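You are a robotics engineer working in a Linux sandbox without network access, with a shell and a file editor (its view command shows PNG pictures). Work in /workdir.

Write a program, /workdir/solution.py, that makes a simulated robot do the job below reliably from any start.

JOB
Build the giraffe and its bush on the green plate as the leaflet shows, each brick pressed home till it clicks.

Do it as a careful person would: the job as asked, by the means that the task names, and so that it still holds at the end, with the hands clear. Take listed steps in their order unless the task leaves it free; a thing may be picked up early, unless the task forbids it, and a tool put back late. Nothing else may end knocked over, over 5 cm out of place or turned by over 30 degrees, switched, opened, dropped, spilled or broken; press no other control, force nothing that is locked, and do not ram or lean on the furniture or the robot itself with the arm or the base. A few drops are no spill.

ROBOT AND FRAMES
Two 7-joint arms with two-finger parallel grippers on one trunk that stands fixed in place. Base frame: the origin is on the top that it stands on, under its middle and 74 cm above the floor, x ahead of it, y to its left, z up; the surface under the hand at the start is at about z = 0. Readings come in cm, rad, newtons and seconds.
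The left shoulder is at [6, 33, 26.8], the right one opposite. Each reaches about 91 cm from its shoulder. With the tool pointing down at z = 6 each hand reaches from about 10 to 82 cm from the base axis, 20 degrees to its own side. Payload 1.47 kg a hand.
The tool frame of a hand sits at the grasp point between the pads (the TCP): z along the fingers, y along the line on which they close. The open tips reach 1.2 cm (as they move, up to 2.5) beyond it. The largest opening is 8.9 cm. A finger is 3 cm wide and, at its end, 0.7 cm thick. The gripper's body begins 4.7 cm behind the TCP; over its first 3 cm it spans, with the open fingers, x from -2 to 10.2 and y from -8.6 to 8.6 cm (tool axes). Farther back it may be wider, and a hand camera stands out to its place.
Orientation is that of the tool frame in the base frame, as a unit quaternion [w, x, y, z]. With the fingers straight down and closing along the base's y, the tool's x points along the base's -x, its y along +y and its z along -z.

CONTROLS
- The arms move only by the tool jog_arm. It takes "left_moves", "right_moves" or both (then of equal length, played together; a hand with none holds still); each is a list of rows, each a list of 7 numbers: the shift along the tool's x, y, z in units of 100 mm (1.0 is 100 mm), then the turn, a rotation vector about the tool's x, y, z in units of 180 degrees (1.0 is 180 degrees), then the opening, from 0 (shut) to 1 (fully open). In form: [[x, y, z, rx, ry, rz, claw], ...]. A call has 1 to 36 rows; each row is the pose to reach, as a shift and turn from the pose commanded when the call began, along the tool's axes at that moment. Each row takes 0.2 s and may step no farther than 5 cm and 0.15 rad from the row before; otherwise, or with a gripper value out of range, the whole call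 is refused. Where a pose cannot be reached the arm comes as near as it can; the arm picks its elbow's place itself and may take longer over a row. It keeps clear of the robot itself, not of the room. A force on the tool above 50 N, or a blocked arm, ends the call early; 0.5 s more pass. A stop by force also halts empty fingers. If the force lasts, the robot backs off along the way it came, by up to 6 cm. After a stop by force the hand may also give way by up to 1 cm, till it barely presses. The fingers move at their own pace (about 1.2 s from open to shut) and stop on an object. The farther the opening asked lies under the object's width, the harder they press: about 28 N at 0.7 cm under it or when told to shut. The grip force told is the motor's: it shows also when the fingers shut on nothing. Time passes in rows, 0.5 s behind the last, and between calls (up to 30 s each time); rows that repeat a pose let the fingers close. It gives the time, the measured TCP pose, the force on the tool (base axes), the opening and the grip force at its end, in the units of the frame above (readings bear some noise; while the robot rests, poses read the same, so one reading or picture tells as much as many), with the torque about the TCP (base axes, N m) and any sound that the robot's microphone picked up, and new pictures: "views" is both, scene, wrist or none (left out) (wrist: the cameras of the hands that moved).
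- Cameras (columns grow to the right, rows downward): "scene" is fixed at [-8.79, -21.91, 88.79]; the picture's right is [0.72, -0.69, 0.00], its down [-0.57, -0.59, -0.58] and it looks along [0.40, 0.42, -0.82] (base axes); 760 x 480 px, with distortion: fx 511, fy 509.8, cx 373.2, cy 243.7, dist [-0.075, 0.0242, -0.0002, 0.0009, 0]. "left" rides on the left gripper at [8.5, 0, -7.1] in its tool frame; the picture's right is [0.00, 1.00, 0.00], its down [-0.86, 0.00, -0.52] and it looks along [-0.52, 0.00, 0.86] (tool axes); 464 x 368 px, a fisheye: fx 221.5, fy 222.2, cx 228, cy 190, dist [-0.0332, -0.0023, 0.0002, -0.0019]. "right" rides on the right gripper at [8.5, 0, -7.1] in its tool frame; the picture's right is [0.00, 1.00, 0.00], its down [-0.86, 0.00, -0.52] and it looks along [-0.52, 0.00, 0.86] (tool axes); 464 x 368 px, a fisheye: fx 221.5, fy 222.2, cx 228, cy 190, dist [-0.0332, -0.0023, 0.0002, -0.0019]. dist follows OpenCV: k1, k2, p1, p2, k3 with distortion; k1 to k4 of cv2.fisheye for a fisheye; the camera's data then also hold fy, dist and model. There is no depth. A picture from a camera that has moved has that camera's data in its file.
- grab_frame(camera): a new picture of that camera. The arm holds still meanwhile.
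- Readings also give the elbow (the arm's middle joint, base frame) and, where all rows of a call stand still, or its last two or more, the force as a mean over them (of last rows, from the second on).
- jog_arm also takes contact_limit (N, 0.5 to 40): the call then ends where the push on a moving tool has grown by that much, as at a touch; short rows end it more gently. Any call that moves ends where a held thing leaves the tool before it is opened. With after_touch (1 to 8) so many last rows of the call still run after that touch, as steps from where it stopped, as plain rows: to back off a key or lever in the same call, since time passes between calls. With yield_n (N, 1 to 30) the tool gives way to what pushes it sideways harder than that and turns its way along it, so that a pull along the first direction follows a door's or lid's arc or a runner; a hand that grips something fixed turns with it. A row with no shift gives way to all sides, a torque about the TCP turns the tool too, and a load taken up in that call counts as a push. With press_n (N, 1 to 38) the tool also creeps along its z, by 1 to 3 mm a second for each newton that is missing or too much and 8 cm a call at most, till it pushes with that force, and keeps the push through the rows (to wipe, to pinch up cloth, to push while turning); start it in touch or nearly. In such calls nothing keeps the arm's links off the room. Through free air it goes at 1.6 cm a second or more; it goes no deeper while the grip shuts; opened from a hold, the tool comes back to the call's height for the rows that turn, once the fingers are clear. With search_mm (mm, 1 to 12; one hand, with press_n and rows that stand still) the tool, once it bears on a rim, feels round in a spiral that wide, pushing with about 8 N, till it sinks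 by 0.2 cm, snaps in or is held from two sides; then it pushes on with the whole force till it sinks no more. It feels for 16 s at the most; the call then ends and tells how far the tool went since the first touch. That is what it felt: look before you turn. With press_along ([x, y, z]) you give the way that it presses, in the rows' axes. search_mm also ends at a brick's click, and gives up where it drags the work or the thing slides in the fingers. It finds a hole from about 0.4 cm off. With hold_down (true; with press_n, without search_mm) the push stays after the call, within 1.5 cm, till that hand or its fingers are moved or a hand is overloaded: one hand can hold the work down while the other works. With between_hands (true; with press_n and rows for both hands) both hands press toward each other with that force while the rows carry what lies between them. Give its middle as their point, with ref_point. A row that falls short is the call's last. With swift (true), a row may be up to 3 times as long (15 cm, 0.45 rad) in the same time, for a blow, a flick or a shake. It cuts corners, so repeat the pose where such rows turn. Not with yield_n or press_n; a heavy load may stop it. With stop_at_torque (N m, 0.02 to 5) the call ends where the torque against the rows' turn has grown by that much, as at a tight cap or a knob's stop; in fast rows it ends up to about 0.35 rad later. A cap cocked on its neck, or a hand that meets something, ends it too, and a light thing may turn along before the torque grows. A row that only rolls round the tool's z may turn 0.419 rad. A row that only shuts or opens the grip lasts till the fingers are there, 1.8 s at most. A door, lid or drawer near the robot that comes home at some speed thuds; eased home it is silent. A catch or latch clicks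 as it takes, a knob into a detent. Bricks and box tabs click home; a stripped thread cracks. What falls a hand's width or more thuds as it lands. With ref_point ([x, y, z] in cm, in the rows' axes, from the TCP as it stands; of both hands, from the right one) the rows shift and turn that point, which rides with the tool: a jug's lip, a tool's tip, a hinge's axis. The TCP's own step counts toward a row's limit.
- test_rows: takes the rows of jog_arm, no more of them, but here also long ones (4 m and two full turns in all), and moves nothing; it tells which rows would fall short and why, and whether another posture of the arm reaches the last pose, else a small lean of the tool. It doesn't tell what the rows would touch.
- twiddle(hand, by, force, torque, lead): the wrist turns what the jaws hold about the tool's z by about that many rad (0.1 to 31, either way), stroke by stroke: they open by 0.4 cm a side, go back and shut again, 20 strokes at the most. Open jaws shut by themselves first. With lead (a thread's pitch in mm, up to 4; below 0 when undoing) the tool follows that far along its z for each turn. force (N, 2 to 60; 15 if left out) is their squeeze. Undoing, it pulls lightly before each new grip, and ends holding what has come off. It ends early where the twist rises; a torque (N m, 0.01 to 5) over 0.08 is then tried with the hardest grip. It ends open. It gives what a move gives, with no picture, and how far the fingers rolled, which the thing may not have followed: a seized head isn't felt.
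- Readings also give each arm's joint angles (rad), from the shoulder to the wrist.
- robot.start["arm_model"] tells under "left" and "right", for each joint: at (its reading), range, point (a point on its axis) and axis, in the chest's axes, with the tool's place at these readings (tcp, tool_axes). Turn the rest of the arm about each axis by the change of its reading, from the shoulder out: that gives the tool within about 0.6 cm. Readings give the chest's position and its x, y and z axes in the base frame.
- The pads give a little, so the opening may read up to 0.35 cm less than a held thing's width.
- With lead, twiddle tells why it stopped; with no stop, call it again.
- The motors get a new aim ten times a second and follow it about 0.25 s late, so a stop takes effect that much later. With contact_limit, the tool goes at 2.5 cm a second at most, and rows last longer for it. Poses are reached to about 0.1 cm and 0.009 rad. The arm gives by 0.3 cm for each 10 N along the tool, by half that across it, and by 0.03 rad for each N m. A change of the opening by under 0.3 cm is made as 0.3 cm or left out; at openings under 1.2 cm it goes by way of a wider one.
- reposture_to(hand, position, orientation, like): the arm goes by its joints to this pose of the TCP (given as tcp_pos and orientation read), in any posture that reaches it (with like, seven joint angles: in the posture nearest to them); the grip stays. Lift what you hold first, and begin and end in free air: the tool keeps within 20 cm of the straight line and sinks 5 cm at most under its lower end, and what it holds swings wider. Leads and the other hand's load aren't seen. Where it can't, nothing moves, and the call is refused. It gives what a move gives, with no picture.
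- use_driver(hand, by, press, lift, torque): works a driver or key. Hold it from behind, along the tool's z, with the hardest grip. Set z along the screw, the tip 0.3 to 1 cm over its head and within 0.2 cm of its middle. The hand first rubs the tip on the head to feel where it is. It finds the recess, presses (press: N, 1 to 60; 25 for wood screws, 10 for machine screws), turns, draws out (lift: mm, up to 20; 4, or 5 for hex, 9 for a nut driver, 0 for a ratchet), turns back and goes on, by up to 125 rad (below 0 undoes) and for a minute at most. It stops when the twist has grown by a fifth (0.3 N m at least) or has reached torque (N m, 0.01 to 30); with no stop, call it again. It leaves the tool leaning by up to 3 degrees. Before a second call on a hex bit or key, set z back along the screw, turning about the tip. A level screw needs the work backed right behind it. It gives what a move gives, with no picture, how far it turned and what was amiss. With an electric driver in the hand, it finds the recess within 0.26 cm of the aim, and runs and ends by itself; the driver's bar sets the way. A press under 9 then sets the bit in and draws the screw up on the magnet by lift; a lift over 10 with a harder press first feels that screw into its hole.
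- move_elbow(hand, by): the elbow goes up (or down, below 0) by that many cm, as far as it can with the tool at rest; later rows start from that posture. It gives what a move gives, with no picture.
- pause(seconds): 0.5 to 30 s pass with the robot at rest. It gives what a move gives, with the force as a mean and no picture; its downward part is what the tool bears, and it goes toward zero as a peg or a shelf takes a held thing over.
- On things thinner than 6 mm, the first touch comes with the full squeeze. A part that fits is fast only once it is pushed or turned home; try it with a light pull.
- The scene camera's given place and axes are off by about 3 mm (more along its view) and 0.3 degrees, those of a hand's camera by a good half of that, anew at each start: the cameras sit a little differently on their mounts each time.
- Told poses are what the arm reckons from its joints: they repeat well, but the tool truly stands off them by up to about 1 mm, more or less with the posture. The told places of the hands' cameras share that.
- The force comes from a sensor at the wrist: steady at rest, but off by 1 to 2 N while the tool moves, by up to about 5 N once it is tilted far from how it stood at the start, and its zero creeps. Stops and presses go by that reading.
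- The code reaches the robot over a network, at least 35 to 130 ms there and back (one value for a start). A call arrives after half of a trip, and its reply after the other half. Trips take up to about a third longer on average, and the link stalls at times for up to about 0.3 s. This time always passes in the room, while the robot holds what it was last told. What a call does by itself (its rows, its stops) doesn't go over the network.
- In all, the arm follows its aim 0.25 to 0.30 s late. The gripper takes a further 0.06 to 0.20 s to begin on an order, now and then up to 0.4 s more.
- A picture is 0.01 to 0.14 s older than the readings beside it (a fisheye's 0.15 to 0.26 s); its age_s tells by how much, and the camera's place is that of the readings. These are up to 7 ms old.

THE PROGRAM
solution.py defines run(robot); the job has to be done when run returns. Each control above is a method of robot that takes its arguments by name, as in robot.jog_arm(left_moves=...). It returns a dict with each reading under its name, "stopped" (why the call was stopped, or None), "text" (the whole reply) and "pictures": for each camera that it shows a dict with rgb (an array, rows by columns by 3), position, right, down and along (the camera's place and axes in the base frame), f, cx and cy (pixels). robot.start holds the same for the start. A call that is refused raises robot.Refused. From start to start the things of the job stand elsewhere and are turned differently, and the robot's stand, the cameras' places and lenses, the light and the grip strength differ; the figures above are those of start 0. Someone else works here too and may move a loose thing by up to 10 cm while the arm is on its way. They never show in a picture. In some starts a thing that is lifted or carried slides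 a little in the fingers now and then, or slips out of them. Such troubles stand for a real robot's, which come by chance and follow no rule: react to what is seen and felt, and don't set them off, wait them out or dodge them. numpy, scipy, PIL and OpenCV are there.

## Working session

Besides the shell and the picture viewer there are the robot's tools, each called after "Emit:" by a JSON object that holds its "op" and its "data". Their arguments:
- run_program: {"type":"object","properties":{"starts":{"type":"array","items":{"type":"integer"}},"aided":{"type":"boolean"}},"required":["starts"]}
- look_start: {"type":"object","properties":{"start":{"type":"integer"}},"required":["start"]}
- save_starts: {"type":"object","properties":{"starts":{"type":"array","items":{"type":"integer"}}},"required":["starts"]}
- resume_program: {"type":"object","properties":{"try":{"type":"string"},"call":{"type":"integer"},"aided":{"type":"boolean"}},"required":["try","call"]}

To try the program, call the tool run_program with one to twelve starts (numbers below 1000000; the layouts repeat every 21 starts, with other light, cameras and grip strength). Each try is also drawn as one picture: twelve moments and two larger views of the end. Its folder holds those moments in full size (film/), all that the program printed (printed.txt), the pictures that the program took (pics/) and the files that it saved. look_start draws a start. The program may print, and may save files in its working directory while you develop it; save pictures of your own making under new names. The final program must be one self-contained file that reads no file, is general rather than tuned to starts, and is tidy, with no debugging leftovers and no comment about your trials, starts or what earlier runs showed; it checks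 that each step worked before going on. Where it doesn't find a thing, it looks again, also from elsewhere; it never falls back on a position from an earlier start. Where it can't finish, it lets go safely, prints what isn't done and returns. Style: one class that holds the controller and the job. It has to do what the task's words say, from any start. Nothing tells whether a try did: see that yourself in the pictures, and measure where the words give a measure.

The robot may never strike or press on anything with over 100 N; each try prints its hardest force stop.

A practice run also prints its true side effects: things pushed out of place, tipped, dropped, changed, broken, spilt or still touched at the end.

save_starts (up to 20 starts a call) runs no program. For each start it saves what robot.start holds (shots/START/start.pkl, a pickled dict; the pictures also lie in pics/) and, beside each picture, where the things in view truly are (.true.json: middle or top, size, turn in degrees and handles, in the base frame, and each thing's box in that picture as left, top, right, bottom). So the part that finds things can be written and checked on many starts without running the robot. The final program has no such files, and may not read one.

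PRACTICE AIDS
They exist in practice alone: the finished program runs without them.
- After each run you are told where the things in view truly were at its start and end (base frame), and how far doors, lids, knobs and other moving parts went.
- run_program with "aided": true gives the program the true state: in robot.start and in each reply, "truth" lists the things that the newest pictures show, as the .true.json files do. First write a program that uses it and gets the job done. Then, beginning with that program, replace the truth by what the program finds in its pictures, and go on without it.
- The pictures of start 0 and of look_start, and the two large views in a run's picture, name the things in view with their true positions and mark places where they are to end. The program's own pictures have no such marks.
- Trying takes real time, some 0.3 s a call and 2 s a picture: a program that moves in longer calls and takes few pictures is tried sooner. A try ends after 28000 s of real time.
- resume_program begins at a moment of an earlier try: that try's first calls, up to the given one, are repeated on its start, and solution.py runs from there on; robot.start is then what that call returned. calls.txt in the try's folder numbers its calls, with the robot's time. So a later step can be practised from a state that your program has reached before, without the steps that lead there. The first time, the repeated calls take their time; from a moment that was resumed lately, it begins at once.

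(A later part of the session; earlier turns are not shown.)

```bash
cd /workdir; cat src/60_job.py
```

```text
    # ----------------------------------------------------------------- looking

    def look(self):
        """Takes in the working hand's picture; gives the model's fit in it, or None."""
        view = self.view(self.hand)
        scene = self.without(view, [(self.held.shape, view.tool @ self.held.pose)] if self.held else [])
        fit = self.find_model(scene)
        if fit and (self.plate is None or self.range(view, fit.pose) < 1.5 * view.eye[2, 3] + 4):
            self.plate = self.flat(fit.pose)
        if not self.held:
            self.note_bricks(scene)
        return fit

    def survey(self):
        """Looks over the whole table with both hands, from elsewhere than last time, and finds all things anew."""
        replies, radius = [], SURVEY_RADII[self.surveys % len(SURVEY_RADII)]
        self.surveys += 1
        for hand in sorted(SIDES, key=lambda hand: SIDES[hand] * self.tool(hand)[1, 3]):
            self.gaps[hand] = FULL_GAP
            self.unwind(hand)
            stance = self.present_stance(hand)
            for bearing in (-1.0, -0.4, 0.3, 1.0):
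                goal = np.array([radius, bearing * SIDES[hand], SURVEY_HEIGHT, 0, 0, 0])
                risen = np.r_[stance[:2], max(stance[2], SURVEY_HEIGHT), stance[3:]]
                self.move(hand, self.sweep(hand, [stance, risen, goal]), picture=True)
                replies.append((hand, self.reply))
                stance = self.present_stance(hand)
            self.move(hand, self.straight(self.tool(hand), self.parking(hand), 3.5))
            if hand not in self.table_tints:
                self.calibrate(hand, [reply for _, reply in replies[-4:]])
        views = [self.make_view(reply, hand) for hand, reply in replies]
        self.bricks, self.visited, self.leaflet = [], [], self.find_leaflet(views)
        fits = [(fit.score - 0.01 * self.range(view, fit.pose), fit.pose)
                for view, fit in zip(views, map(self.find_model, views)) if fit]
        if not fits or self.leaflet is None:
            raise RuntimeError("the plate or the leaflet is not to be seen")
        self.plate, self.furniture = self.flat(max(fits, key=lambda fit: fit[0])[1]), self.find_furniture(views)
        if not self.built:
            self.plate = max(self.plate, self.spun(self.plate, np.pi), key=lambda plate: min(
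                np.linalg.norm(self.carry(plate, [3.2, 1.6, 0]) - shoulder) for shoulder in SHOULDERS.values()))
        self.hand = min(SIDES, key=lambda hand: np.linalg.norm(self.plate[:3, 3] - SHOULDERS[hand]))
        for view in views:
            self.note_bricks(view)
        places = [brick.pose[:2, 3] for brick in self.bricks if brick.seen > 1]
        self.table = np.vstack([self.table, *places, self.carry(self.plate, self.shapes["plate"].corners)[:, :2]])

    def look_at(self, place, heights):
        """Looks at a place from the first of these heights over it to which a hand finds a way; gives the model's fit."""
        hands = sorted(SIDES, key=lambda hand: np.linalg.norm(place - SHOULDERS[hand]) - 15 * (hand == self.hand))
        for hand, height, twist in product([self.hand] if self.held else hands, heights, (0, 1.2, -1.2, 2.3, -2.3)):
            radius, bearing = self.stance(hand, self.pose(place))[:2]
            goal = self.stance_pose(hand, np.clip(radius, 22, 62), bearing, min(place[2] + height, 36), twist)
            if self.strain(hand, goal) < np.inf and self.travel(hand, goal):
                return self.look()
        return None

    def look_for_model(self):
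        """Finds the model in the hand's picture or, failing that, from high above."""
        if self.look() is None and self.look_at(self.plate[:3, 3], (SURVEY_HEIGHT,)) is None:
            self.leaflet = None
            raise RuntimeError("the plate is not where it was")

    def search(self, kind):
        """Looks, pausing after each look, wherever a missing brick may be: where it fell, round the model, everywhere."""
        for _ in range(2):
            if kind in self.upset:
                around = self.ring(self.plate[:3, 3], 10, 4)[:, :3]
                for place in [self.upset[kind], *around]:
                    self.look_at(place, (24, 30, 35))
                    yield True
            self.upset.setdefault(kind, self.plate[:3, 3])
            self.survey()
            yield True

    def find_bricks(self, colour, shape, count=1):
        """The loose bricks of a kind, the surest first; while there are too few, looks closer and then farther."""
        search = self.search((colour, shape.name))
        while True:
            alike = sorted((brick for brick in self.bricks if brick.colour == colour),
                           key=lambda brick: -brick.merit - 9 * brick.trusted)
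            doubtful = [brick for brick in alike if (brick.range > 26 or brick.trusted and brick.seen < 2)
                        and all(np.linalg.norm(brick.pose[:3, 3] - place) > 2 for place in self.visited)]
            fitting = [brick for brick in alike if brick.shape.kind is shape
                       and (brick.seen > 1 if brick.trusted else all(brick is not other for other in doubtful))]
            if len(fitting) >= count:
                return fitting
            if (colour, shape.name) in self.upset:
                doubtful = [brick for brick in doubtful if not brick.trusted or brick.seen < 2]
            if doubtful and len(self.visited) < 20:
                brick = min(doubtful, key=lambda brick: brick.merit - (brick.shape.kind is shape))
                self.visited.append(brick.pose[:3, 3])
                self.look_at(brick.pose[:3, 3], (30,) if brick.trusted and brick.seen < 2 else (12, 20, 30))
            elif not next(search, False):
                return fitting

    def fit_held(self, view):
        """Measures where between the pads the brick sits, and how far it has slid down in them.

        A picture that shows it less well than an earlier one changes nothing.
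        """
        held, fits = self.held, []
        turn = self.pose(-held.pose[:3, 3]) @ held.pose
        spread = [0.2, 0.03, 2e-3, 1e-3, 1e-3, 0.1 if held.shape.name == "2x2 round" else 1e-3]
        for slid in (0,) if held.felt else (0, 0.25, 0.5, 0.75):
            fit = self.fit(view, view.tool @ self.pose(held.pose[:3, 3] + [0, 0, slid]),
                           lambda pose: self.visible_edges(view, pose, [(held.shape, turn)], [], view.clear), spread)
            pose = np.linalg.inv(view.tool) @ fit.pose @ turn
            fits.append((fit.score + 0.06 * (slid == 0) - 0.4 * abs(pose[0, 3] - held.pose[0, 3]), pose))
        score, pose = max(fits, key=lambda fit: fit[0])
        if score > held.score - 0.1:
            held.score, held.pose = max(score, held.score), pose
        if score < (0.15 if held.score > 0.45 else 0.33) or held.pose[2, 3] > self.reach(held.shape) + LAYER - 0.45:
            raise RuntimeError("the brick has slid in the fingers")

    # ------------------------------------------------------ taking and placing

    def approach(self, plan):
        """Brings a hand over the move that plan gives, till a picture from near by confirms it; gives it, or None."""
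        confirmed = 0
        for _ in range(20):
            move = plan()
            if move is None:
                break
            self.use(move.hand)
            self.gaps[self.hand] = move.gap
            shift, turn = map(np.linalg.norm, self.between(self.tool(), self.raised(move.pose, PICK_HOVER)))
            fresh = move.brick.clock >= self.reply["clock"]
            confirmed += fresh and move.brick.range < NEAR
            if fresh and shift < 2.5 and turn < 0.3:
                return move
            if self.hover(self.hand, move.pose, PICK_HOVER):
                if fresh and confirmed > 2 and shift < 12:
                    return move
                self.look()
                if move.brick.clock < self.reply["clock"] and any(brick is move.brick for brick in self.bricks):
                    self.failed.append((self.hand, move.pose))
                    move.brick.seen = 1
        return None

    def relocate(self, move):
        """Carries or slides a brick to somewhere handier."""
        if move.slide is None:
            self.take(move)
            self.set_down()
        else:
            self.handled, self.visited = (move.brick.colour, move.brick.shape.name), []
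            self.drag(move)
            move.brick.pose = move.slide @ move.brick.pose
            self.forget([move.brick])
            self.upset[self.handled] = move.brick.pose[:3, 3]
            self.look()

    def fetch(self, slot):
        """Gets a brick for the slot into a hand, held so that it can go there."""
        for detours in range(8):
            self.gather()
            move = self.approach(lambda: self.plan_grasp(slot, self.find_bricks(slot.colour, slot.shape), detours))
            if move is None:
                break
            if move.seat is not None:
                self.take(move)
                return
            self.relocate(move)
        self.failed = []
        raise RuntimeError(f"no {slot.colour} {slot.shape.name} brick is to be found or got at")

    def off_their_feet(self, colour, shape):
        """Those of the bricks of a kind that are still needed which do not stand upright on the table."""
        count = sum(slot.colour == colour and slot.shape is shape for slot in self.slots[len(self.built):])
        return [brick for brick in self.find_bricks(colour, shape, count)[:count] if brick.shape is not shape]

    def gather(self):
        """Finds the bricks that may have fallen and stands them on their feet again."""
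        for colour, name in list(self.upset):
            fallen = []

            def plan():
                fallen[:] = self.off_their_feet(colour, self.shapes[name])
                return self.plan_move(fallen)

            for move in islice(iter(lambda: self.approach(plan), None), 8):
                self.relocate(move)
            if not fallen:
                del self.upset[colour, name]
        doubted = [brick for brick in self.bricks if not brick.trusted and all(brick.colour != kind[0] for kind in self.upset)]
        for brick in doubted:
            brick.trusted, brick.seen, brick.clock = True, 2 if brick.merit > 1.7 else 1, -1
        self.forget([brick for brick in doubted if brick.shape is not brick.shape.kind])

    def hemmed_in(self):
        """The loose bricks that the growing model will put out of reach before their turn comes."""
        for brick in self.bricks:
            turn = max((step for step, slot in enumerate(self.slots)
                        if slot.colour == brick.colour and slot.shape is brick.shape), default=0)
            if turn > len(self.built) and brick.trusted and brick.seen > 1 and np.linalg.norm((brick.pose - self.plate)[:3, 3]) < 17:
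                if len(list(islice(self.rough_grasps([brick], turn), 5))) < 5:
                    yield brick

    def clear_site(self):
        """Moves such bricks away while there is room to take them."""
        def plan():
            return min(self.rough_grasps(list(self.hemmed_in())), default=None, key=lambda grasp: grasp.cost)

        for move in islice(iter(lambda: self.approach(plan), None), 3):
            self.relocate(move)

    def take(self, grasp):
        """Goes down to a brick, grips it and lifts it."""
        brick, self.handled = grasp.brick, (grasp.brick.colour, grasp.brick.shape.name)
        self.visited = []
        self.failed.append((self.hand, grasp.pose))
        self.go(self.raised(grasp.pose, 2.4), 1.5)
        self.go(grasp.pose, 0.5, contact_limit=8)
        self.forget([brick])
        gap, width = self.set_gap(0), 2 * brick.shape.half.min()
        if gap < width - 0.45 or (gap > width + 0.12 and grasp.seat is not None):
            self.set_gap(grasp.gap)
            raise RuntimeError("the fingers did not close on the brick's sides")
        hold = np.linalg.inv(self.tool()) @ grasp.pose @ grasp.hold
        if grasp.seat is not None:
            hold = self.pose([hold[0, 3], 0, hold[2, 3]], Rotation.from_matrix(grasp.hold[:3, :3]).as_rotvec())
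        self.held = Record(colour=brick.colour, shape=brick.shape, pose=hold, origin=grasp.pose, score=0, felt=False,
                           wandered=False)
        self.go(self.raised(self.tool(), PICK_HOVER))
        if brick.shape is brick.shape.kind:
            self.failed.pop()

    def let_go(self, gap, rise=PICK_HOVER):
        """Opens the fingers and rises, ending with a picture."""
        self.held = None
        self.set_gap(min(gap, FULL_GAP))
        self.go(self.raised(self.tool(), rise), 1.5, picture=True)

    def set_down(self):
        """Puts the held brick on a free spot or, where that fails or has failed before, back where it was."""
        held, gap, spots = self.held, self.reply[self.hand + "_finger_gap"], list(islice(self.free_spots(), 40))
        back, held.wandered = [held.origin] * held.wandered, True
        for spot in chain(back, islice(filter(self.is_handy, spots), 6), spots[:12], [held.origin]):
            if self.hover(self.hand, spot, PICK_HOVER, picture=False):
                if spot is held.origin:
                    self.failed.append((self.hand, spot))
                self.go(self.raised(spot, 1.4))
                self.jog(self.hand, self.straight(self.tool(), self.raised(spot, -0.4), 0.15), contact_limit=4)
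                pose = self.flat(spot @ held.pose)
                if (held.colour, held.shape.name) in self.upset:
                    self.upset[held.colour, held.shape.name] = pose[:3, 3]
                else:
                    self.bricks.append(Record(colour=held.colour, shape=held.shape, pose=pose, merit=0, seen=2,
                                              trusted=True, range=99, clock=-1))
                self.let_go(gap + 1.5)
                self.look()
                return
        raise RuntimeError("there is no free spot to set the brick down")

    def drag(self, move):
        """Slides a thing over the table, with the shut finger tips pressed on it."""
        self.failed.append((self.hand, move.pose))
        self.go(self.raised(move.pose, 2.4), 1.5)
        self.go(self.raised(move.pose, 0.5), 0.5, contact_limit=6)
        start, push = self.tool(), DRAG_FORCE + self.reply[self.hand + "_force"][2]
        self.jog(self.hand, [start] * 6 + self.straight(start, move.slide @ start, 0.7),
                 press_n=float(np.clip(push, 2, 12)), press_along=[*map(float, -start[2, :3])])
        self.aims[self.hand] = self.tool()
        self.go(self.raised(self.tool(), 1.5), 0.75)
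        self.let_go(4.0, PICK_HOVER - 1.5)

    def aim(self, place):
        """The tool pose that seats the held brick at a place on the plate, from one picture of both."""
        self.fit_held(self.view(self.hand))
        fit = self.look()
        if fit is None:
            return None
        target = self.pose(self.carry(fit.pose, place[:3, 3]), [0, 0, self.yaw(fit.pose @ place)])
        return target @ np.linalg.inv(self.pose(HELD_OFFSET) @ self.held.pose)

    def hover_over(self, slot):
        """Brings the held brick over its slot, wherever the plate is now; gives the place and the seat."""
        for _ in range(5):
            seat = next((seat for seat in self.seats(self.hand, slot, self.held.pose)
                         if self.hover(self.hand, seat.tool, PLACE_HOVER)), None)
            if seat is None:
                raise RuntimeError("the brick cannot go to its place as it is held")
            tool = self.aim(seat.place)
            if tool is None:
                if self.look_at(self.plate[:3, 3], (SURVEY_HEIGHT,)) is None:
                    self.leaflet = None
                    break
            elif np.linalg.norm(tool[:3, 3] - seat.tool[:3, 3]) < 1.2:
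                return seat.place, tool
        raise RuntimeError("the plate is not where it was")

    def aside(self, slot):
        """A small shift away from the bricks that stand beside a slot."""
        away = np.zeros(3)
        for other in self.built:
            apart = slot.place[:3, 3] - other.place[:3, 3]
            if abs(apart[2]) < 0.5 and np.linalg.norm(apart) < 2.1 * slot.shape.half[0]:
                away += apart / np.linalg.norm(apart)
        return self.pose(self.plate[:3, :3] @ away * 0.25)

    def line_up(self, place, seat):
        """Corrects by sight, just over the studs, till the brick stands true over its place; gives the seat, or None."""
        for _ in range(4):
            self.go(self.raised(seat, PLACE_NEAR), 0.5, picture=True)
            last, seat = seat, self.aim(place)
            shift, turn = self.between(last, last if seat is None else seat)
            if seat is None or np.linalg.norm(shift) > 0.8:
                break
            if np.linalg.norm(shift[:2]) < 0.15 and np.linalg.norm(turn) < 0.015:
                return seat
        return None

    def inward(self, tool):
        """The level direction from a tool pose to the working hand's shoulder."""
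        return np.r_[(SHOULDERS[self.hand] - tool[:3, 3])[:2] / self.stance(self.hand, tool)[0], 0]

    def touch(self, level):
        """Comes down from free air to about that tool pose; gives the height at which it meets something."""
        self.rest = np.array(self.reply[self.hand + "_force"])
        for heights in ((0.35, 0.1, -0.12), (-0.24,), (-0.36,), (-0.5,), (-0.7,)):
            self.jog(self.hand, [self.raised(level, height) for height in heights])
            if self.load()[2] > 1.6:
                return self.tool()[2, 3]
        raise RuntimeError("there is nothing where the hand is to press")

    def rub(self, level):
        """Rubs the brick lightly to and fro on the studs, so that it drops into their lead-in."""
        depths = np.linspace(0.04, 0.22, len(RUB))
        lean = ARM_LEAN * self.inward(level) - [0, 0, 1]
        self.jog(self.hand, [self.raised(level, 0.2)] * 2 + [self.pose(depth * lean) @ level @ self.pose([*shift, 0])
                                                            for shift, depth in zip(RUB, depths)])

    def is_home(self, floor):
        """Whether the brick has clicked and the tool has sunk below that height."""
        return self.clicks > 0 and self.tool()[2, 3] < floor

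    def press(self, least, most, floor):
        """Presses straight down till the force is at its most; gives how far the hand sank.

        The least force will do once the brick is home. The arm gives outward under the
        push, so each step leans inward and also yields to the sideways force that is left.
        At the end the push is taken off.
        """
        hand, start = self.hand, self.tool()
        for _ in range(16):
            force, off = self.load(), (self.tool() - start)[:3, 3]
            missing = (least if self.is_home(floor) else most) - force[2]
            if missing < 0 or off[2] < -0.8:
                break
            depth = 0.25 if missing > 5 else 0.12
            step = np.r_[0.012 * force[:2] - 0.6 * off[:2], -depth] + ARM_LEAN * depth * self.inward(start)
            self.jog(hand, self.straight(self.aims[hand], self.pose(step) @ self.aims[hand], 0.14))
        self.jog(hand, self.straight(self.aims[hand], self.tool(), 0.5))
        return start[2, 3] - self.tool()[2, 3]

    def tamp(self, slot):
        """Lets go of a brick that has found the studs and presses on it with the finger tips; gives how far it sank."""
        grip, shape = self.tool(), slot.shape
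        self.let_go(2 * shape.half[1] + 0.8, 3.0)
        middle = shape.studs.mean(0) if shape.form == "slope" else self.within(slot.place, self.support(slot))
        spots = [[*middle[:2], LAYER + STUD_HEIGHT]]
        if shape.name == "2x6":
            spots = [[x * PITCH, 0, LAYER + STUD_HEIGHT] for x in (0, -2, 2)]
        if shape.name == "2x3 slope":
            spots.append([PAD, 0, LAYER - (LAYER - LIP) / 4])
        reach, sunk = self.tip(self.set_gap(0)), np.zeros(len(spots))
        for force in TAMP_FORCES:
            home = True
            for number, spot in enumerate(spots):
                level = grip.copy()
                level[:3, 3] = self.carry(self.plate @ slot.place, np.add(spot, [0, 0, reach + 0.2]))
                self.go(self.raised(level, 0.8), 1.0)
                self.touch(level)
                sunk[number] += self.press(FIRM_FORCE + 5, force, level[2, 3] - 0.1)
                home &= self.is_home(level[2, 3] - 0.1)
                self.go(self.raised(level, 1.6))
            if home:
                break
        self.set_gap(2 * shape.half[1] + 0.8)
        return sunk.max()

    def plug(self, place, seat):
        """Sets the held brick into the lead-in of its studs and presses; gives how far it sank from on top of them.

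        A first touch beside the place tells how high the brick stands on top of the studs,
        and with that how deep it sits in the fingers. Where it cannot be lined up after a
        touch, it has caught already and the model follows it.
        """
        held, bias, seat = self.held, self.bias[self.hand], self.line_up(place, seat)
        if seat is None:
            raise RuntimeError("the brick does not come to stand over its place")
        least = FIRM_FORCE if len(held.shape.studs) > 1 else 5
        top = self.touch(self.pose(self.plate[:3, 1] * 0.22 + [0, 0, ON_STUDS]) @ seat)
        lower, held.felt = np.clip(top - seat[2, 3] - ON_STUDS, -0.4, 0.4), True
        if lower < -0.1 and self.press(least, max(least, 8), top - 0.17) > 0.17:
            self.press(least, HELD_FORCE, top + 0.12 - TRAVEL)
            return top + 0.12 - self.tool()[2, 3]
        contact = self.tool()
        if abs(lower) > 0.08:
            held.pose, held.score = self.pose([-0.6 * lower, 0, lower]) @ held.pose, 0.0
            seat = self.line_up(place, seat @ self.pose([0.6 * lower, 0, -lower]))
        for offset in SEARCH:
            if seat is None:
                self.go(self.raised(contact, 0.4), 0.5)
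                self.touch(contact)
            else:
                self.rub(self.pose([0, 0, top - seat[2, 3]]) @ seat @ self.pose([*bias + offset, 0]))
            contact = self.tool()
            if seat is None or contact[2, 3] < top - 0.05:
                self.press(least, HELD_FORCE, top - TRAVEL)
                if seat is None or self.tool()[2, 3] < top - 0.15 or len(held.shape.studs) > 4:
                    bias[:] = np.clip(bias + 0.25 * offset, -0.1, 0.1)
                    return top - self.tool()[2, 3]
            top = max(top, contact[2, 3])
            seat = self.line_up(place, seat)
        raise RuntimeError("the brick does not find the studs")

    def holds_fast(self, grip):
        """Grips a brick on the model again and pulls lightly; whether the model comes up with it."""
        self.go(self.raised(grip, 3.0))
        self.go(grip, 0.5, contact_limit=8)
        self.set_gap(0)
        self.go(self.raised(grip, 0.8), 0.4, picture=True)
        view = self.view(self.hand)
        resting, lifted = (self.model_fit(view, self.pose([0, 0, height]) @ self.plate, (4, 2.5, 1.5)) for height in (0, 0.75))
        if lifted.score > resting.score:
            self.go(self.raised(grip, 0.05), 0.4)
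        return lifted.score > resting.score

    def place(self, slot):
        """Presses the held brick home in its slot."""
        place, seat = self.hover_over(slot)
        aside, self.clicks = self.aside(slot), 0
        above, near = aside @ self.raised(seat, PLACE_HOVER - 0.5), aside @ self.raised(seat, PLACE_NEAR)
        self.move(self.hand, self.straight(self.tool(), above, 1) + self.straight(above, near, 0.5), contact_limit=6)
        travel = self.plug(place, seat)
        held, grip = self.held, self.tool()
        if not self.clicks or travel < TRAVEL - 0.03:
            travel += self.tamp(slot)
            if (not self.clicks or travel < 0.2) and travel < TRAVEL and not self.holds_fast(grip):
                self.held = held
                raise RuntimeError("the brick does not go home")
        self.built.append(slot)
        self.handled = None
        self.let_go(2 * slot.shape.half[1] + 0.8, PLACE_HOVER + 1 if self.held else 4.0)
        self.look()

    def is_workable(self, plate, margin):
        """Whether one hand or the other can bring every brick that is left to its slot on a plate at that pose."""
        points, boxes = self.obstacles(steps=-1), self.hand_boxes(4.0)
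        for slot in self.slots[len(self.built):]:
            place, twins = plate @ slot.place, max(2, slot.shape.twins)
            seats = [self.pose(place[:3, 3] + [0, 0, 3.1]) @ self.attitude(self.yaw(place) + turn * 2 * np.pi / twins)
                     for turn in range(twins)]
            if min(self.stance(hand, place)[0] for hand in SIDES) < 21.7 + margin or not any(
                    self.strain(hand, seat) < 5 and self.clearance([seat], boxes, points) > 0.3
                    for hand, seat in product(SIDES, seats)):
                return False
        return True

    def plate_slides(self):
        """Slides of the plate, the shortest first, over free table to where it can be built on."""
        points, shape = self.obstacles(steps=-1), self.shapes["plate"]
        shifts = sorted((np.array([x, y, 0]) for x, y in product(np.arange(-15.0, 15.1, 1.5), repeat=2)), key=np.linalg.norm)
        for need, shift in product((1.5, 0.3), shifts[1:]):
            way = [self.pose(share * shift) @ self.plate for share in (1, 0.8, 0.6, 0.4, 0.2)]
            if (self.is_inside(way[0][:3, 3]) and self.room(shape, way[0], points) > need
                    and all(self.room(shape, plate, points) > 0.1 for plate in way[1:]) and self.is_workable(way[0], 1.3)):
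                yield self.pose(shift)

    def plate_drags(self):
        """The ways to slide the plate there by its free studs."""
        spots = self.carry(self.plate, [[x, y, PLATE + STUD_HEIGHT] for x in (-4.8, -2.4, 0, 2.4, 4.8) for y in (-3.2, 0, 3.2)])
        for slide in islice(self.plate_slides(), 5):
            yield from self.drags(spots, slide, self.obstacles(), self.obstacles(steps=-1))

    def shift_plate(self):
        """Slides the plate to where the hands can build on it."""
        for move in islice(self.plate_drags(), 4):
            self.use(move.hand)
            self.gaps[self.hand], plate = 0.0, self.plate
            if self.hover(self.hand, move.pose, PICK_HOVER):
                self.look_for_model()
                if np.abs(self.plate - plate).max() < 0.8:
                    self.drag(move)
                    self.plate = move.slide @ self.plate
                    self.look_for_model()
                return

    # ----------------------------------------------------------------- the job

    def recover(self, setbacks):
        """After a setback: rises, puts down what the hand still holds and looks again."""
        hand, tool = self.hand, self.tool()
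        if self.handled:
            self.upset[self.handled], self.handled = tool[:3, 3] * [1, 1, 0], None
        if not self.held and self.gaps[hand] == 0:
            self.set_gap(3.0)
        self.aims[hand] = tool
        rise = np.clip(SURVEY_HEIGHT - tool[2, 3], 0, PICK_HOVER)
        self.jog(hand, self.straight(tool, self.raised(tool, rise), 1.5))
        self.aims[hand] = self.tool()
        self.look()
        if self.held:
            self.set_down()
        if setbacks % 4 == 0:
            self.survey()

    def build_next(self):
        """Does the leaflet's next step."""
        if self.leaflet is None or self.plate is None:
            self.survey()
        self.gather()
        for _ in range(3):
            if not self.is_workable(self.plate, 0.0):
                self.shift_plate()
        self.clear_site()
        slot = self.slots[len(self.built)]
        self.fetch(slot)
        self.place(slot)

    def inspect(self):
        """Checks from above that the model stands as it was built."""
        if self.built and self.look_at(self.plate[:3, 3], (SURVEY_HEIGHT + 3,)) is None:
            raise RuntimeError("the model does not look as it should")

    def attempt(self, *actions):
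        """Does one thing after another; False, with the reason printed, where one of them fails."""
        try:
            for action in actions:
                action()
        except (RuntimeError, self.robot.Refused) as setback:
            print(f"Setback with {len(self.built)} bricks built: {setback}")
            return False
        return True

    def run(self):
        setbacks = 0
        while len(self.built) < len(self.slots) and setbacks < MAX_SETBACKS:
            recovery = [lambda: self.recover(setbacks)] if setbacks else []
            setbacks = 0 if self.attempt(*recovery, self.build_next) else setbacks + 1
        if setbacks:
            self.attempt(lambda: self.recover(1))
        self.attempt(self.inspect)
        self.attempt(self.park)
        for number, slot in list(enumerate(self.slots, 1))[len(self.built):]:
            print(f"Not built: brick {number}, the {slot.colour} {slot.shape.name}")
        if len(self.built) == len(self.slots):
            print("The giraffe and its bush are built.")


def run(robot):
    GiraffeBuilder(robot).run()
```

```bash
cd /workdir; cat src/50_plan.py
```

```text
    # ---------------------------------------------------------------- planning

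    def grasp_pose(self, brick, heading, pitch=0.0, shift=0.0, low=0.62):
        """The tool pose with the pads on a brick, shifted along heading, their lowest corner that far over its foot."""
        frame = self.pose(turn=[0, 0, heading])
        points = self.within(frame, self.carry(brick.pose, brick.shape.outline))
        least, most = points.min(0), points.max(0)
        height = max(least[2], most[2] - 3.9) + low + 0.7 * np.cos(pitch) + PAD * abs(np.sin(pitch))
        middle = self.carry(frame, [(least[0] + most[0]) / 2 + shift, (least[1] + most[1]) / 2, height])
        return self.pose(middle) @ self.attitude(heading, pitch) @ self.pose([0, 0, 0.7 - self.reach(brick.shape)])

    def reach(self, shape):
        """How far the finger tips reach beyond the TCP with such a brick between them."""
        return self.tip(2 * shape.half.min())

    def bites(self, shape, hold):
        """Whether both pads meet a brick, held like that, where it is widest."""
        own = self.carry(hold, shape.skin)
        on_pad = (np.abs(own[:, 0]) < 1.2) & (own[:, 2] < self.reach(shape) - 0.3)
        slack = 0.3 if shape.kind.form == "box" or shape is not shape.kind and shape.kind.form == "slope" else 0.06
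        return on_pad.sum() > 3 and np.ptp(own[on_pad, 1]) > np.ptp(own[:, 1]) - slack

    def landing(self, shape, hold):
        """How to set down a brick that is held like that.

        Gives the fingers' pitch, how far the brick is then from being on its feet, and how far it
        has to drop. A brick that would only tip back is set down as it lay.
        """
        ups = np.vstack([shape.ups, [0, 0, 1]]) @ hold[:3, :3].T
        pitches = np.clip(np.arctan2(ups[:, 0], -ups[:, 2]), *PITCH_RANGE)
        leans = np.arccos(np.minimum(1, ups[:, 0] * np.sin(pitches) - ups[:, 2] * np.cos(pitches)))
        leans += np.r_[6.0 * (leans[:-1] > 0.95 * np.arctan(shape.kind.half[0])), 4.0]
        pitch = pitches[leans.argmin()]
        foot = (self.carry(hold, shape.outline) @ [np.sin(pitch), 0, -np.cos(pitch)]).min()
        return pitch, leans.min(), max(0.0, foot + self.reach(shape) * np.cos(pitch) + PAD * abs(np.sin(pitch)) + 0.15)

    def square_headings(self, brick, rough=False):
        """The headings at which the pads lie flat on a brick's sides; rough: any that hold it, and fewer round a round one."""
        shape = brick.shape
        count = 24 if shape.name == "1x1 round" and not rough else max(2, shape.twins)
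        if rough and (shape is not shape.kind or shape.form != "slope"):
            count = 12 if shape.form == "round" else 4
        return self.yaw(brick.pose) + np.arange(count) * 2 * np.pi / count

    def strain(self, hand, pose):
        """What a pose costs the arm; infinite where it is plainly out of reach or would flip the wrist."""
        _, bearing, _, twist = self.stance(hand, pose)[:4]
        wrist, other = self.carry(pose, [0, 0, -27])[:2], SHOULDERS[hand][:2] * [1, -1]
        reach, outward = np.linalg.norm(wrist - SHOULDERS[hand][:2]), pose[:2, 2] @ [np.cos(bearing), np.sin(bearing)]
        across = min(np.linalg.norm(pose[:2, 3] - other), np.linalg.norm(wrist - other))
        if abs(twist) > MAX_TWIST or abs(bearing) > 1.75 or not 19 < reach < 67 or across < 19 or outward > 0.4:
            return np.inf
        for which, failed in self.failed:
            if which == hand and np.abs(pose - failed)[:3, 3].max() < 0.8 and np.abs(pose - failed)[:3, :3].max() < 0.14:
                return np.inf
        return (0.6 * abs(twist) + 8 * max(0, abs(twist) - 2.5) + 1.5 * max(0, 22.5 - reach) + 0.4 * max(0, reach - 52)
                + 0.5 * max(0, 26 - across) + 1.5 * max(0, 8 - np.linalg.norm(wrist)) + 70 * max(0, outward - 0.26))

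    def effort(self, hand, pose):
        """What it costs to bring a hand to a pose."""
        if hand != self.hand:
            return 22.0
        start, end = self.present_stance(hand), self.stance(hand, pose)
        apart = np.hypot(*(self.tool()[:2, 3] - pose[:2, 3]))
        return 0.05 * apart + 0.6 * abs(end[3] - start[3]) + 3 * (apart > 3 or abs(end[3] - start[3]) > 0.3)

    def grasp(self, hand, brick, pose, points, cost=0.0):
        """The grasp of a brick from that tool pose, with its cost; None if the hand has no room for it."""
        cost += self.strain(hand, pose)
        if cost == np.inf or self.clearance([pose], self.hand_boxes(2 * brick.shape.half.min()), points) < 0.1:
            return None
        hold = np.linalg.inv(pose) @ brick.pose
        own = self.carry(hold, brick.shape.skin)
        span = 2 * np.abs(own[np.abs(own[:, 0]) < 2.2, 1]).max()
        for slack, tightness in ((1.5, 0), (1.0, 1), (0.6, 3)):
            way, gap = [pose, self.raised(pose, 1.5), self.raised(pose, 4)], span + slack
            room = self.clearance(way, self.hand_boxes(gap), points) if gap < FULL_GAP else 0
            if room > 0.15:
                cost += tightness + self.effort(hand, pose) + 6 * max(0, 0.6 - room)
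                return Record(hand=hand, brick=brick, pose=pose, hold=hold, gap=gap, cost=cost, seat=None, slide=None)
        return None

    def support(self, slot):
        """The middle of the studs that bear a slot's brick, on the plate."""
        studs = np.vstack([self.carry(place, shape.studs) for shape, place in self.model()])
        local = self.within(slot.place, studs)
        return studs[(np.abs(local[:, :2]) < slot.shape.half).all(1) & (np.abs(local[:, 2]) < 1)].mean(0)

    def seats(self, hand, slot, hold):
        """The costs and tool poses that bring a brick held like that into a slot, the best first."""
        points, boxes = self.obstacles(), self.hand_boxes(2 * slot.shape.half[1] + 0.7)
        seats, support = [], self.carry(self.plate, self.support(slot))
        for twin in range(slot.shape.twins):
            place = self.spun(slot.place, twin * 2 * np.pi / slot.shape.twins)
            seat = self.plate @ place @ np.linalg.inv(hold)
            cost = self.strain(hand, seat) + 3 * np.hypot(*(seat[:3, 3] - support)[:2])
            if slot.shape.name == "1x1 round" and self.clearance([seat], self.hand_boxes(2 * slot.shape.half[1]), points) < 0.15:
                continue
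            if cost < np.inf and self.clearance([self.raised(seat, z) for z in (0.3, 2, PLACE_HOVER)], boxes, points) > 0.2:
                turn = abs(self.stance(hand, seat)[3] - self.present_stance(hand)[3])
                seats.append(Record(cost=cost + 0.3 * turn, tool=seat, place=place))
        return sorted(seats, key=lambda seat: seat.cost)

    def direct_grasps(self, slot, bricks):
        """The grasps from which a brick can go straight into the slot."""
        for hand, brick in product(SIDES, [brick for brick in bricks if brick.shape is slot.shape]):
            points, shifts = self.obstacles(but=brick), (0, -0.8, 0.8) if slot.shape.name in ("1x1 round", "2x3") else [0]
            for heading, shift in product(self.square_headings(brick), shifts):
                grasp = self.grasp(hand, brick, self.grasp_pose(brick, heading, shift=shift), points)
                if grasp and len(brick.shape.studs) == 1:
                    grasp.hold = self.spun(grasp.hold, heading - self.yaw(brick.pose))
                for seat in self.seats(hand, slot, grasp.hold) if grasp else []:
                    yield Record(**{**vars(grasp), "cost": grasp.cost + seat.cost, "seat": seat.tool})

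    def leaning_poses(self, brick, heading):
        """Costs and tool poses, the best first, in which the pads hold a brick from that heading."""
        shape, found = brick.shape, []
        for (pitch, shift), low in product(LEANS, [0.3] if shape is shape.kind else [0.2, 0.7, 1.2]):
            pose = self.grasp_pose(brick, heading, pitch, shift, low if pitch or shape is not shape.kind else 0.62)
            hold = np.linalg.inv(pose) @ brick.pose
            if self.bites(shape, hold):
                _, lean, drop = self.landing(shape, hold)
                found.append((5 * abs(pitch) + 1.5 * abs(shift) + (16 * lean + 5 * drop) / shape.kind.half[1], pose))
        return sorted(found, key=lambda entry: entry[0])

    def rough_grasps(self, bricks, steps=None):
        """The grasps, also leaning or askew, that serve to set a brick down somewhere handier."""
        for brick, hand in product(bricks, sorted(SIDES, key=lambda hand: hand != self.hand)):
            radius, bearing = self.stance(hand, brick.pose)[:2]
            if radius > 72:
                continue
            square = self.square_headings(brick, rough=True)
            askew = bearing + np.array(ASKEW) if brick.shape is brick.shape.kind else []
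            points = self.obstacles(brick, steps)
            for heading in [*square, *askew]:
                off = 0 if brick.shape.form == "round" else min(self.wrap(heading - square), key=abs)
                grasps = (self.grasp(hand, brick, pose, points, 16 + cost + 9 * abs(off) + 10 * (abs(off) > 0.65))
                          for cost, pose in (self.leaning_poses(brick, heading) if abs(off) < 0.8 else []))
                for grasp in islice(filter(None, grasps), 3):
                    grasp.hold = self.spun(grasp.hold, off)
                    yield grasp

    def room(self, shape, pose, points):
        """The level distance from a shape's footprint to the nearest of these points that is near the table."""
        local = self.within(pose, points[points[:, 2] < 3.5])
        return np.linalg.norm(np.maximum(np.abs(local[:, :2]) - shape.half, 0), axis=1).min()

    def is_inside(self, place, margin=0.0):
        """Whether a place lies among those where things were found, so that there is table."""
        return cv2.pointPolygonTest(cv2.convexHull(np.float32(self.table)), tuple(map(float, place[:2])), True) > -margin

    def drags(self, spots, slide, points, beyond):
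        """The ways, the handiest first, to put the shut finger tips on one of these spots and slide it.

        The hand has to clear points at the start, and beyond at the end.
        """
        boxes, found = self.hand_boxes(0.0), []
        for hand, spot, (twist, pitch, roll) in product(SIDES, spots, DRAG_LEANS):
            bearing, edge = self.stance(hand, self.pose(spot))[1], [-1.4 * np.sign(pitch), 0.7 * np.sign(roll), self.tip(0)]
            pose = self.pose(spot) @ self.attitude(bearing + twist, pitch, roll) @ self.pose(np.negative(edge))
            cost = max(self.strain(hand, pose), self.strain(hand, slide @ pose)) + 22 * (hand != self.hand)
            if cost < np.inf and min(self.clearance([self.raised(pose, 0.5)], boxes, points),
                                     self.clearance([self.raised(slide @ pose, 0.5)], boxes, beyond)) > 0.2:
                cost += 4 * abs(pitch) + 4 * abs(roll) + 3 * np.linalg.norm(spot - np.mean(spots, axis=0)) / (1 + np.ptp(spots[:, :2], axis=0).max())
                found.append(Record(hand=hand, pose=pose, gap=0.0, cost=cost, seat=None, slide=slide))
        return sorted(found, key=lambda drag: drag.cost)

    def brick_drags(self, bricks):
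        """For each brick, the best way to slide it over free table to where it is easier to take."""
        for brick in (brick for brick in bricks if self.carry(brick.pose, brick.shape.outline)[:, 2].min() < 0.3):
            shape, points, slides = brick.shape, self.obstacles(but=brick), []

            def ease(pose):
                return min(self.room(shape, pose, points), 2.0) + min(17, *(self.stance(hand, pose)[0] for hand in SIDES))

            for length, angle in product((3, 4.5, 6, 7.5, 9), np.arange(24) * np.pi / 12):
                way = [self.pose(share * length * np.array([np.cos(angle), np.sin(angle), 0])) for share in (0.4, 0.7, 1)]
                if (self.is_inside((way[-1] @ brick.pose)[:3, 3], 2.0) and self.is_on_table(way[-1] @ brick.pose)
                        and all(self.room(shape, slide @ brick.pose, points) > 0.1 for slide in way)):
                    slides.append((ease(way[-1] @ brick.pose) - ease(brick.pose) - 0.15 * length, way[-1]))
            spots = self.carry(brick.pose, [shape.studs.mean(0), *shape.studs] if shape is shape.kind else [[0, 0, shape.top]])
            for gain, slide in sorted(slides, key=lambda entry: -entry[0])[:4]:
                drags = self.drags(spots, slide, points, points) if gain > 0.5 else []
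                if drags:
                    yield Record(**vars(drags[0]), brick=brick)
                    break

    def plan_move(self, bricks):
        """The best way to move one of these bricks somewhere handier or, failing that, one of their neighbours."""
        neighbours = [other for other in self.bricks if all(other is not brick for brick in bricks)
                      and any(np.linalg.norm(other.pose[:3, 3] - brick.pose[:3, 3]) < 9 for brick in bricks)]
        for moves in (self.rough_grasps(bricks), self.brick_drags(bricks), self.rough_grasps(neighbours)):
            move = min(moves, default=None, key=lambda move: move.cost)
            if move:
                return move
        return None

    def plan_grasp(self, slot, bricks, detours):
        """How to get one of these bricks: directly, or by way of a better place."""
        direct = min(self.direct_grasps(slot, bricks), default=None, key=lambda grasp: grasp.cost)
        if direct is None:
            return self.plan_move(bricks)
        rough = self.rough_grasps(bricks) if direct.cost > 16 + 10 * detours else []
        return min(direct, *rough, direct, key=lambda grasp: grasp.cost + 10 * detours * (grasp.seat is None))

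    def free_spots(self):
        """Tool poses that set the held brick down with room round it, the handiest first."""
        points, shape = self.obstacles(steps=len(self.slots)), self.held.shape
        size, spots = np.linalg.norm(shape.kind.half) + 1.5 * (shape is not shape.kind), []
        for place in product(np.arange(8, 50, 1.5), np.arange(-60, 60, 1.5)):
            if self.is_inside(place, 1.0):
                apart = np.linalg.norm(points[:, :2] - place, axis=1) - size
                room = (apart - np.clip(points[:, 2] - 2, 0, 6)).min()
                radius = min(np.linalg.norm(place - shoulder[:2]) for shoulder in SHOULDERS.values())
                if room > 0.5 and radius > 21:
                    spots.append((0.06 * np.linalg.norm(place - self.tool()[:2, 3]) + 2 * max(0, 3 - room)
                                  + 0.5 * max(0, 25 - radius), place))
        pitch, _, drop = self.landing(shape, self.held.pose)
        boxes = self.hand_boxes(self.reply[self.hand + "_finger_gap"] + 1.5)
        for (_, place), twist in product(sorted(spots)[:80], (0, 0.8, -0.8, 1.6, -1.6, 2.3, -2.3)):
            tool = self.attitude(self.stance(self.hand, self.pose([*place, 0]))[1] + twist, pitch)
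            outline = self.carry(tool @ self.held.pose, shape.outline)
            tool[:3, 3] = [*place - outline[:, :2].mean(0), 0.05 + drop - outline[:, 2].min()]
            if self.strain(self.hand, tool) < 6 and self.clearance([self.raised(tool, 0.4)], boxes, points) > 0.4:
                yield tool

    def is_handy(self, spot):
        """Whether the held brick, set down from there, can be taken on easily: to its slot, or to be stood up."""
        pose, slot = spot @ self.held.pose, self.slots[len(self.built)]
        brick = Record(shape=self.held.shape, pose=self.flat(pose))
        if brick.shape is slot.shape:
            grasps, limit = self.direct_grasps(slot, [brick]), 10
        elif brick.shape is not brick.shape.kind and pose[2, 2] > 0.9:
            grasps, limit = self.rough_grasps([brick]), 33
        else:
            return True
        return any(grasp.cost - self.effort(grasp.hand, grasp.pose) < limit for grasp in grasps)
```

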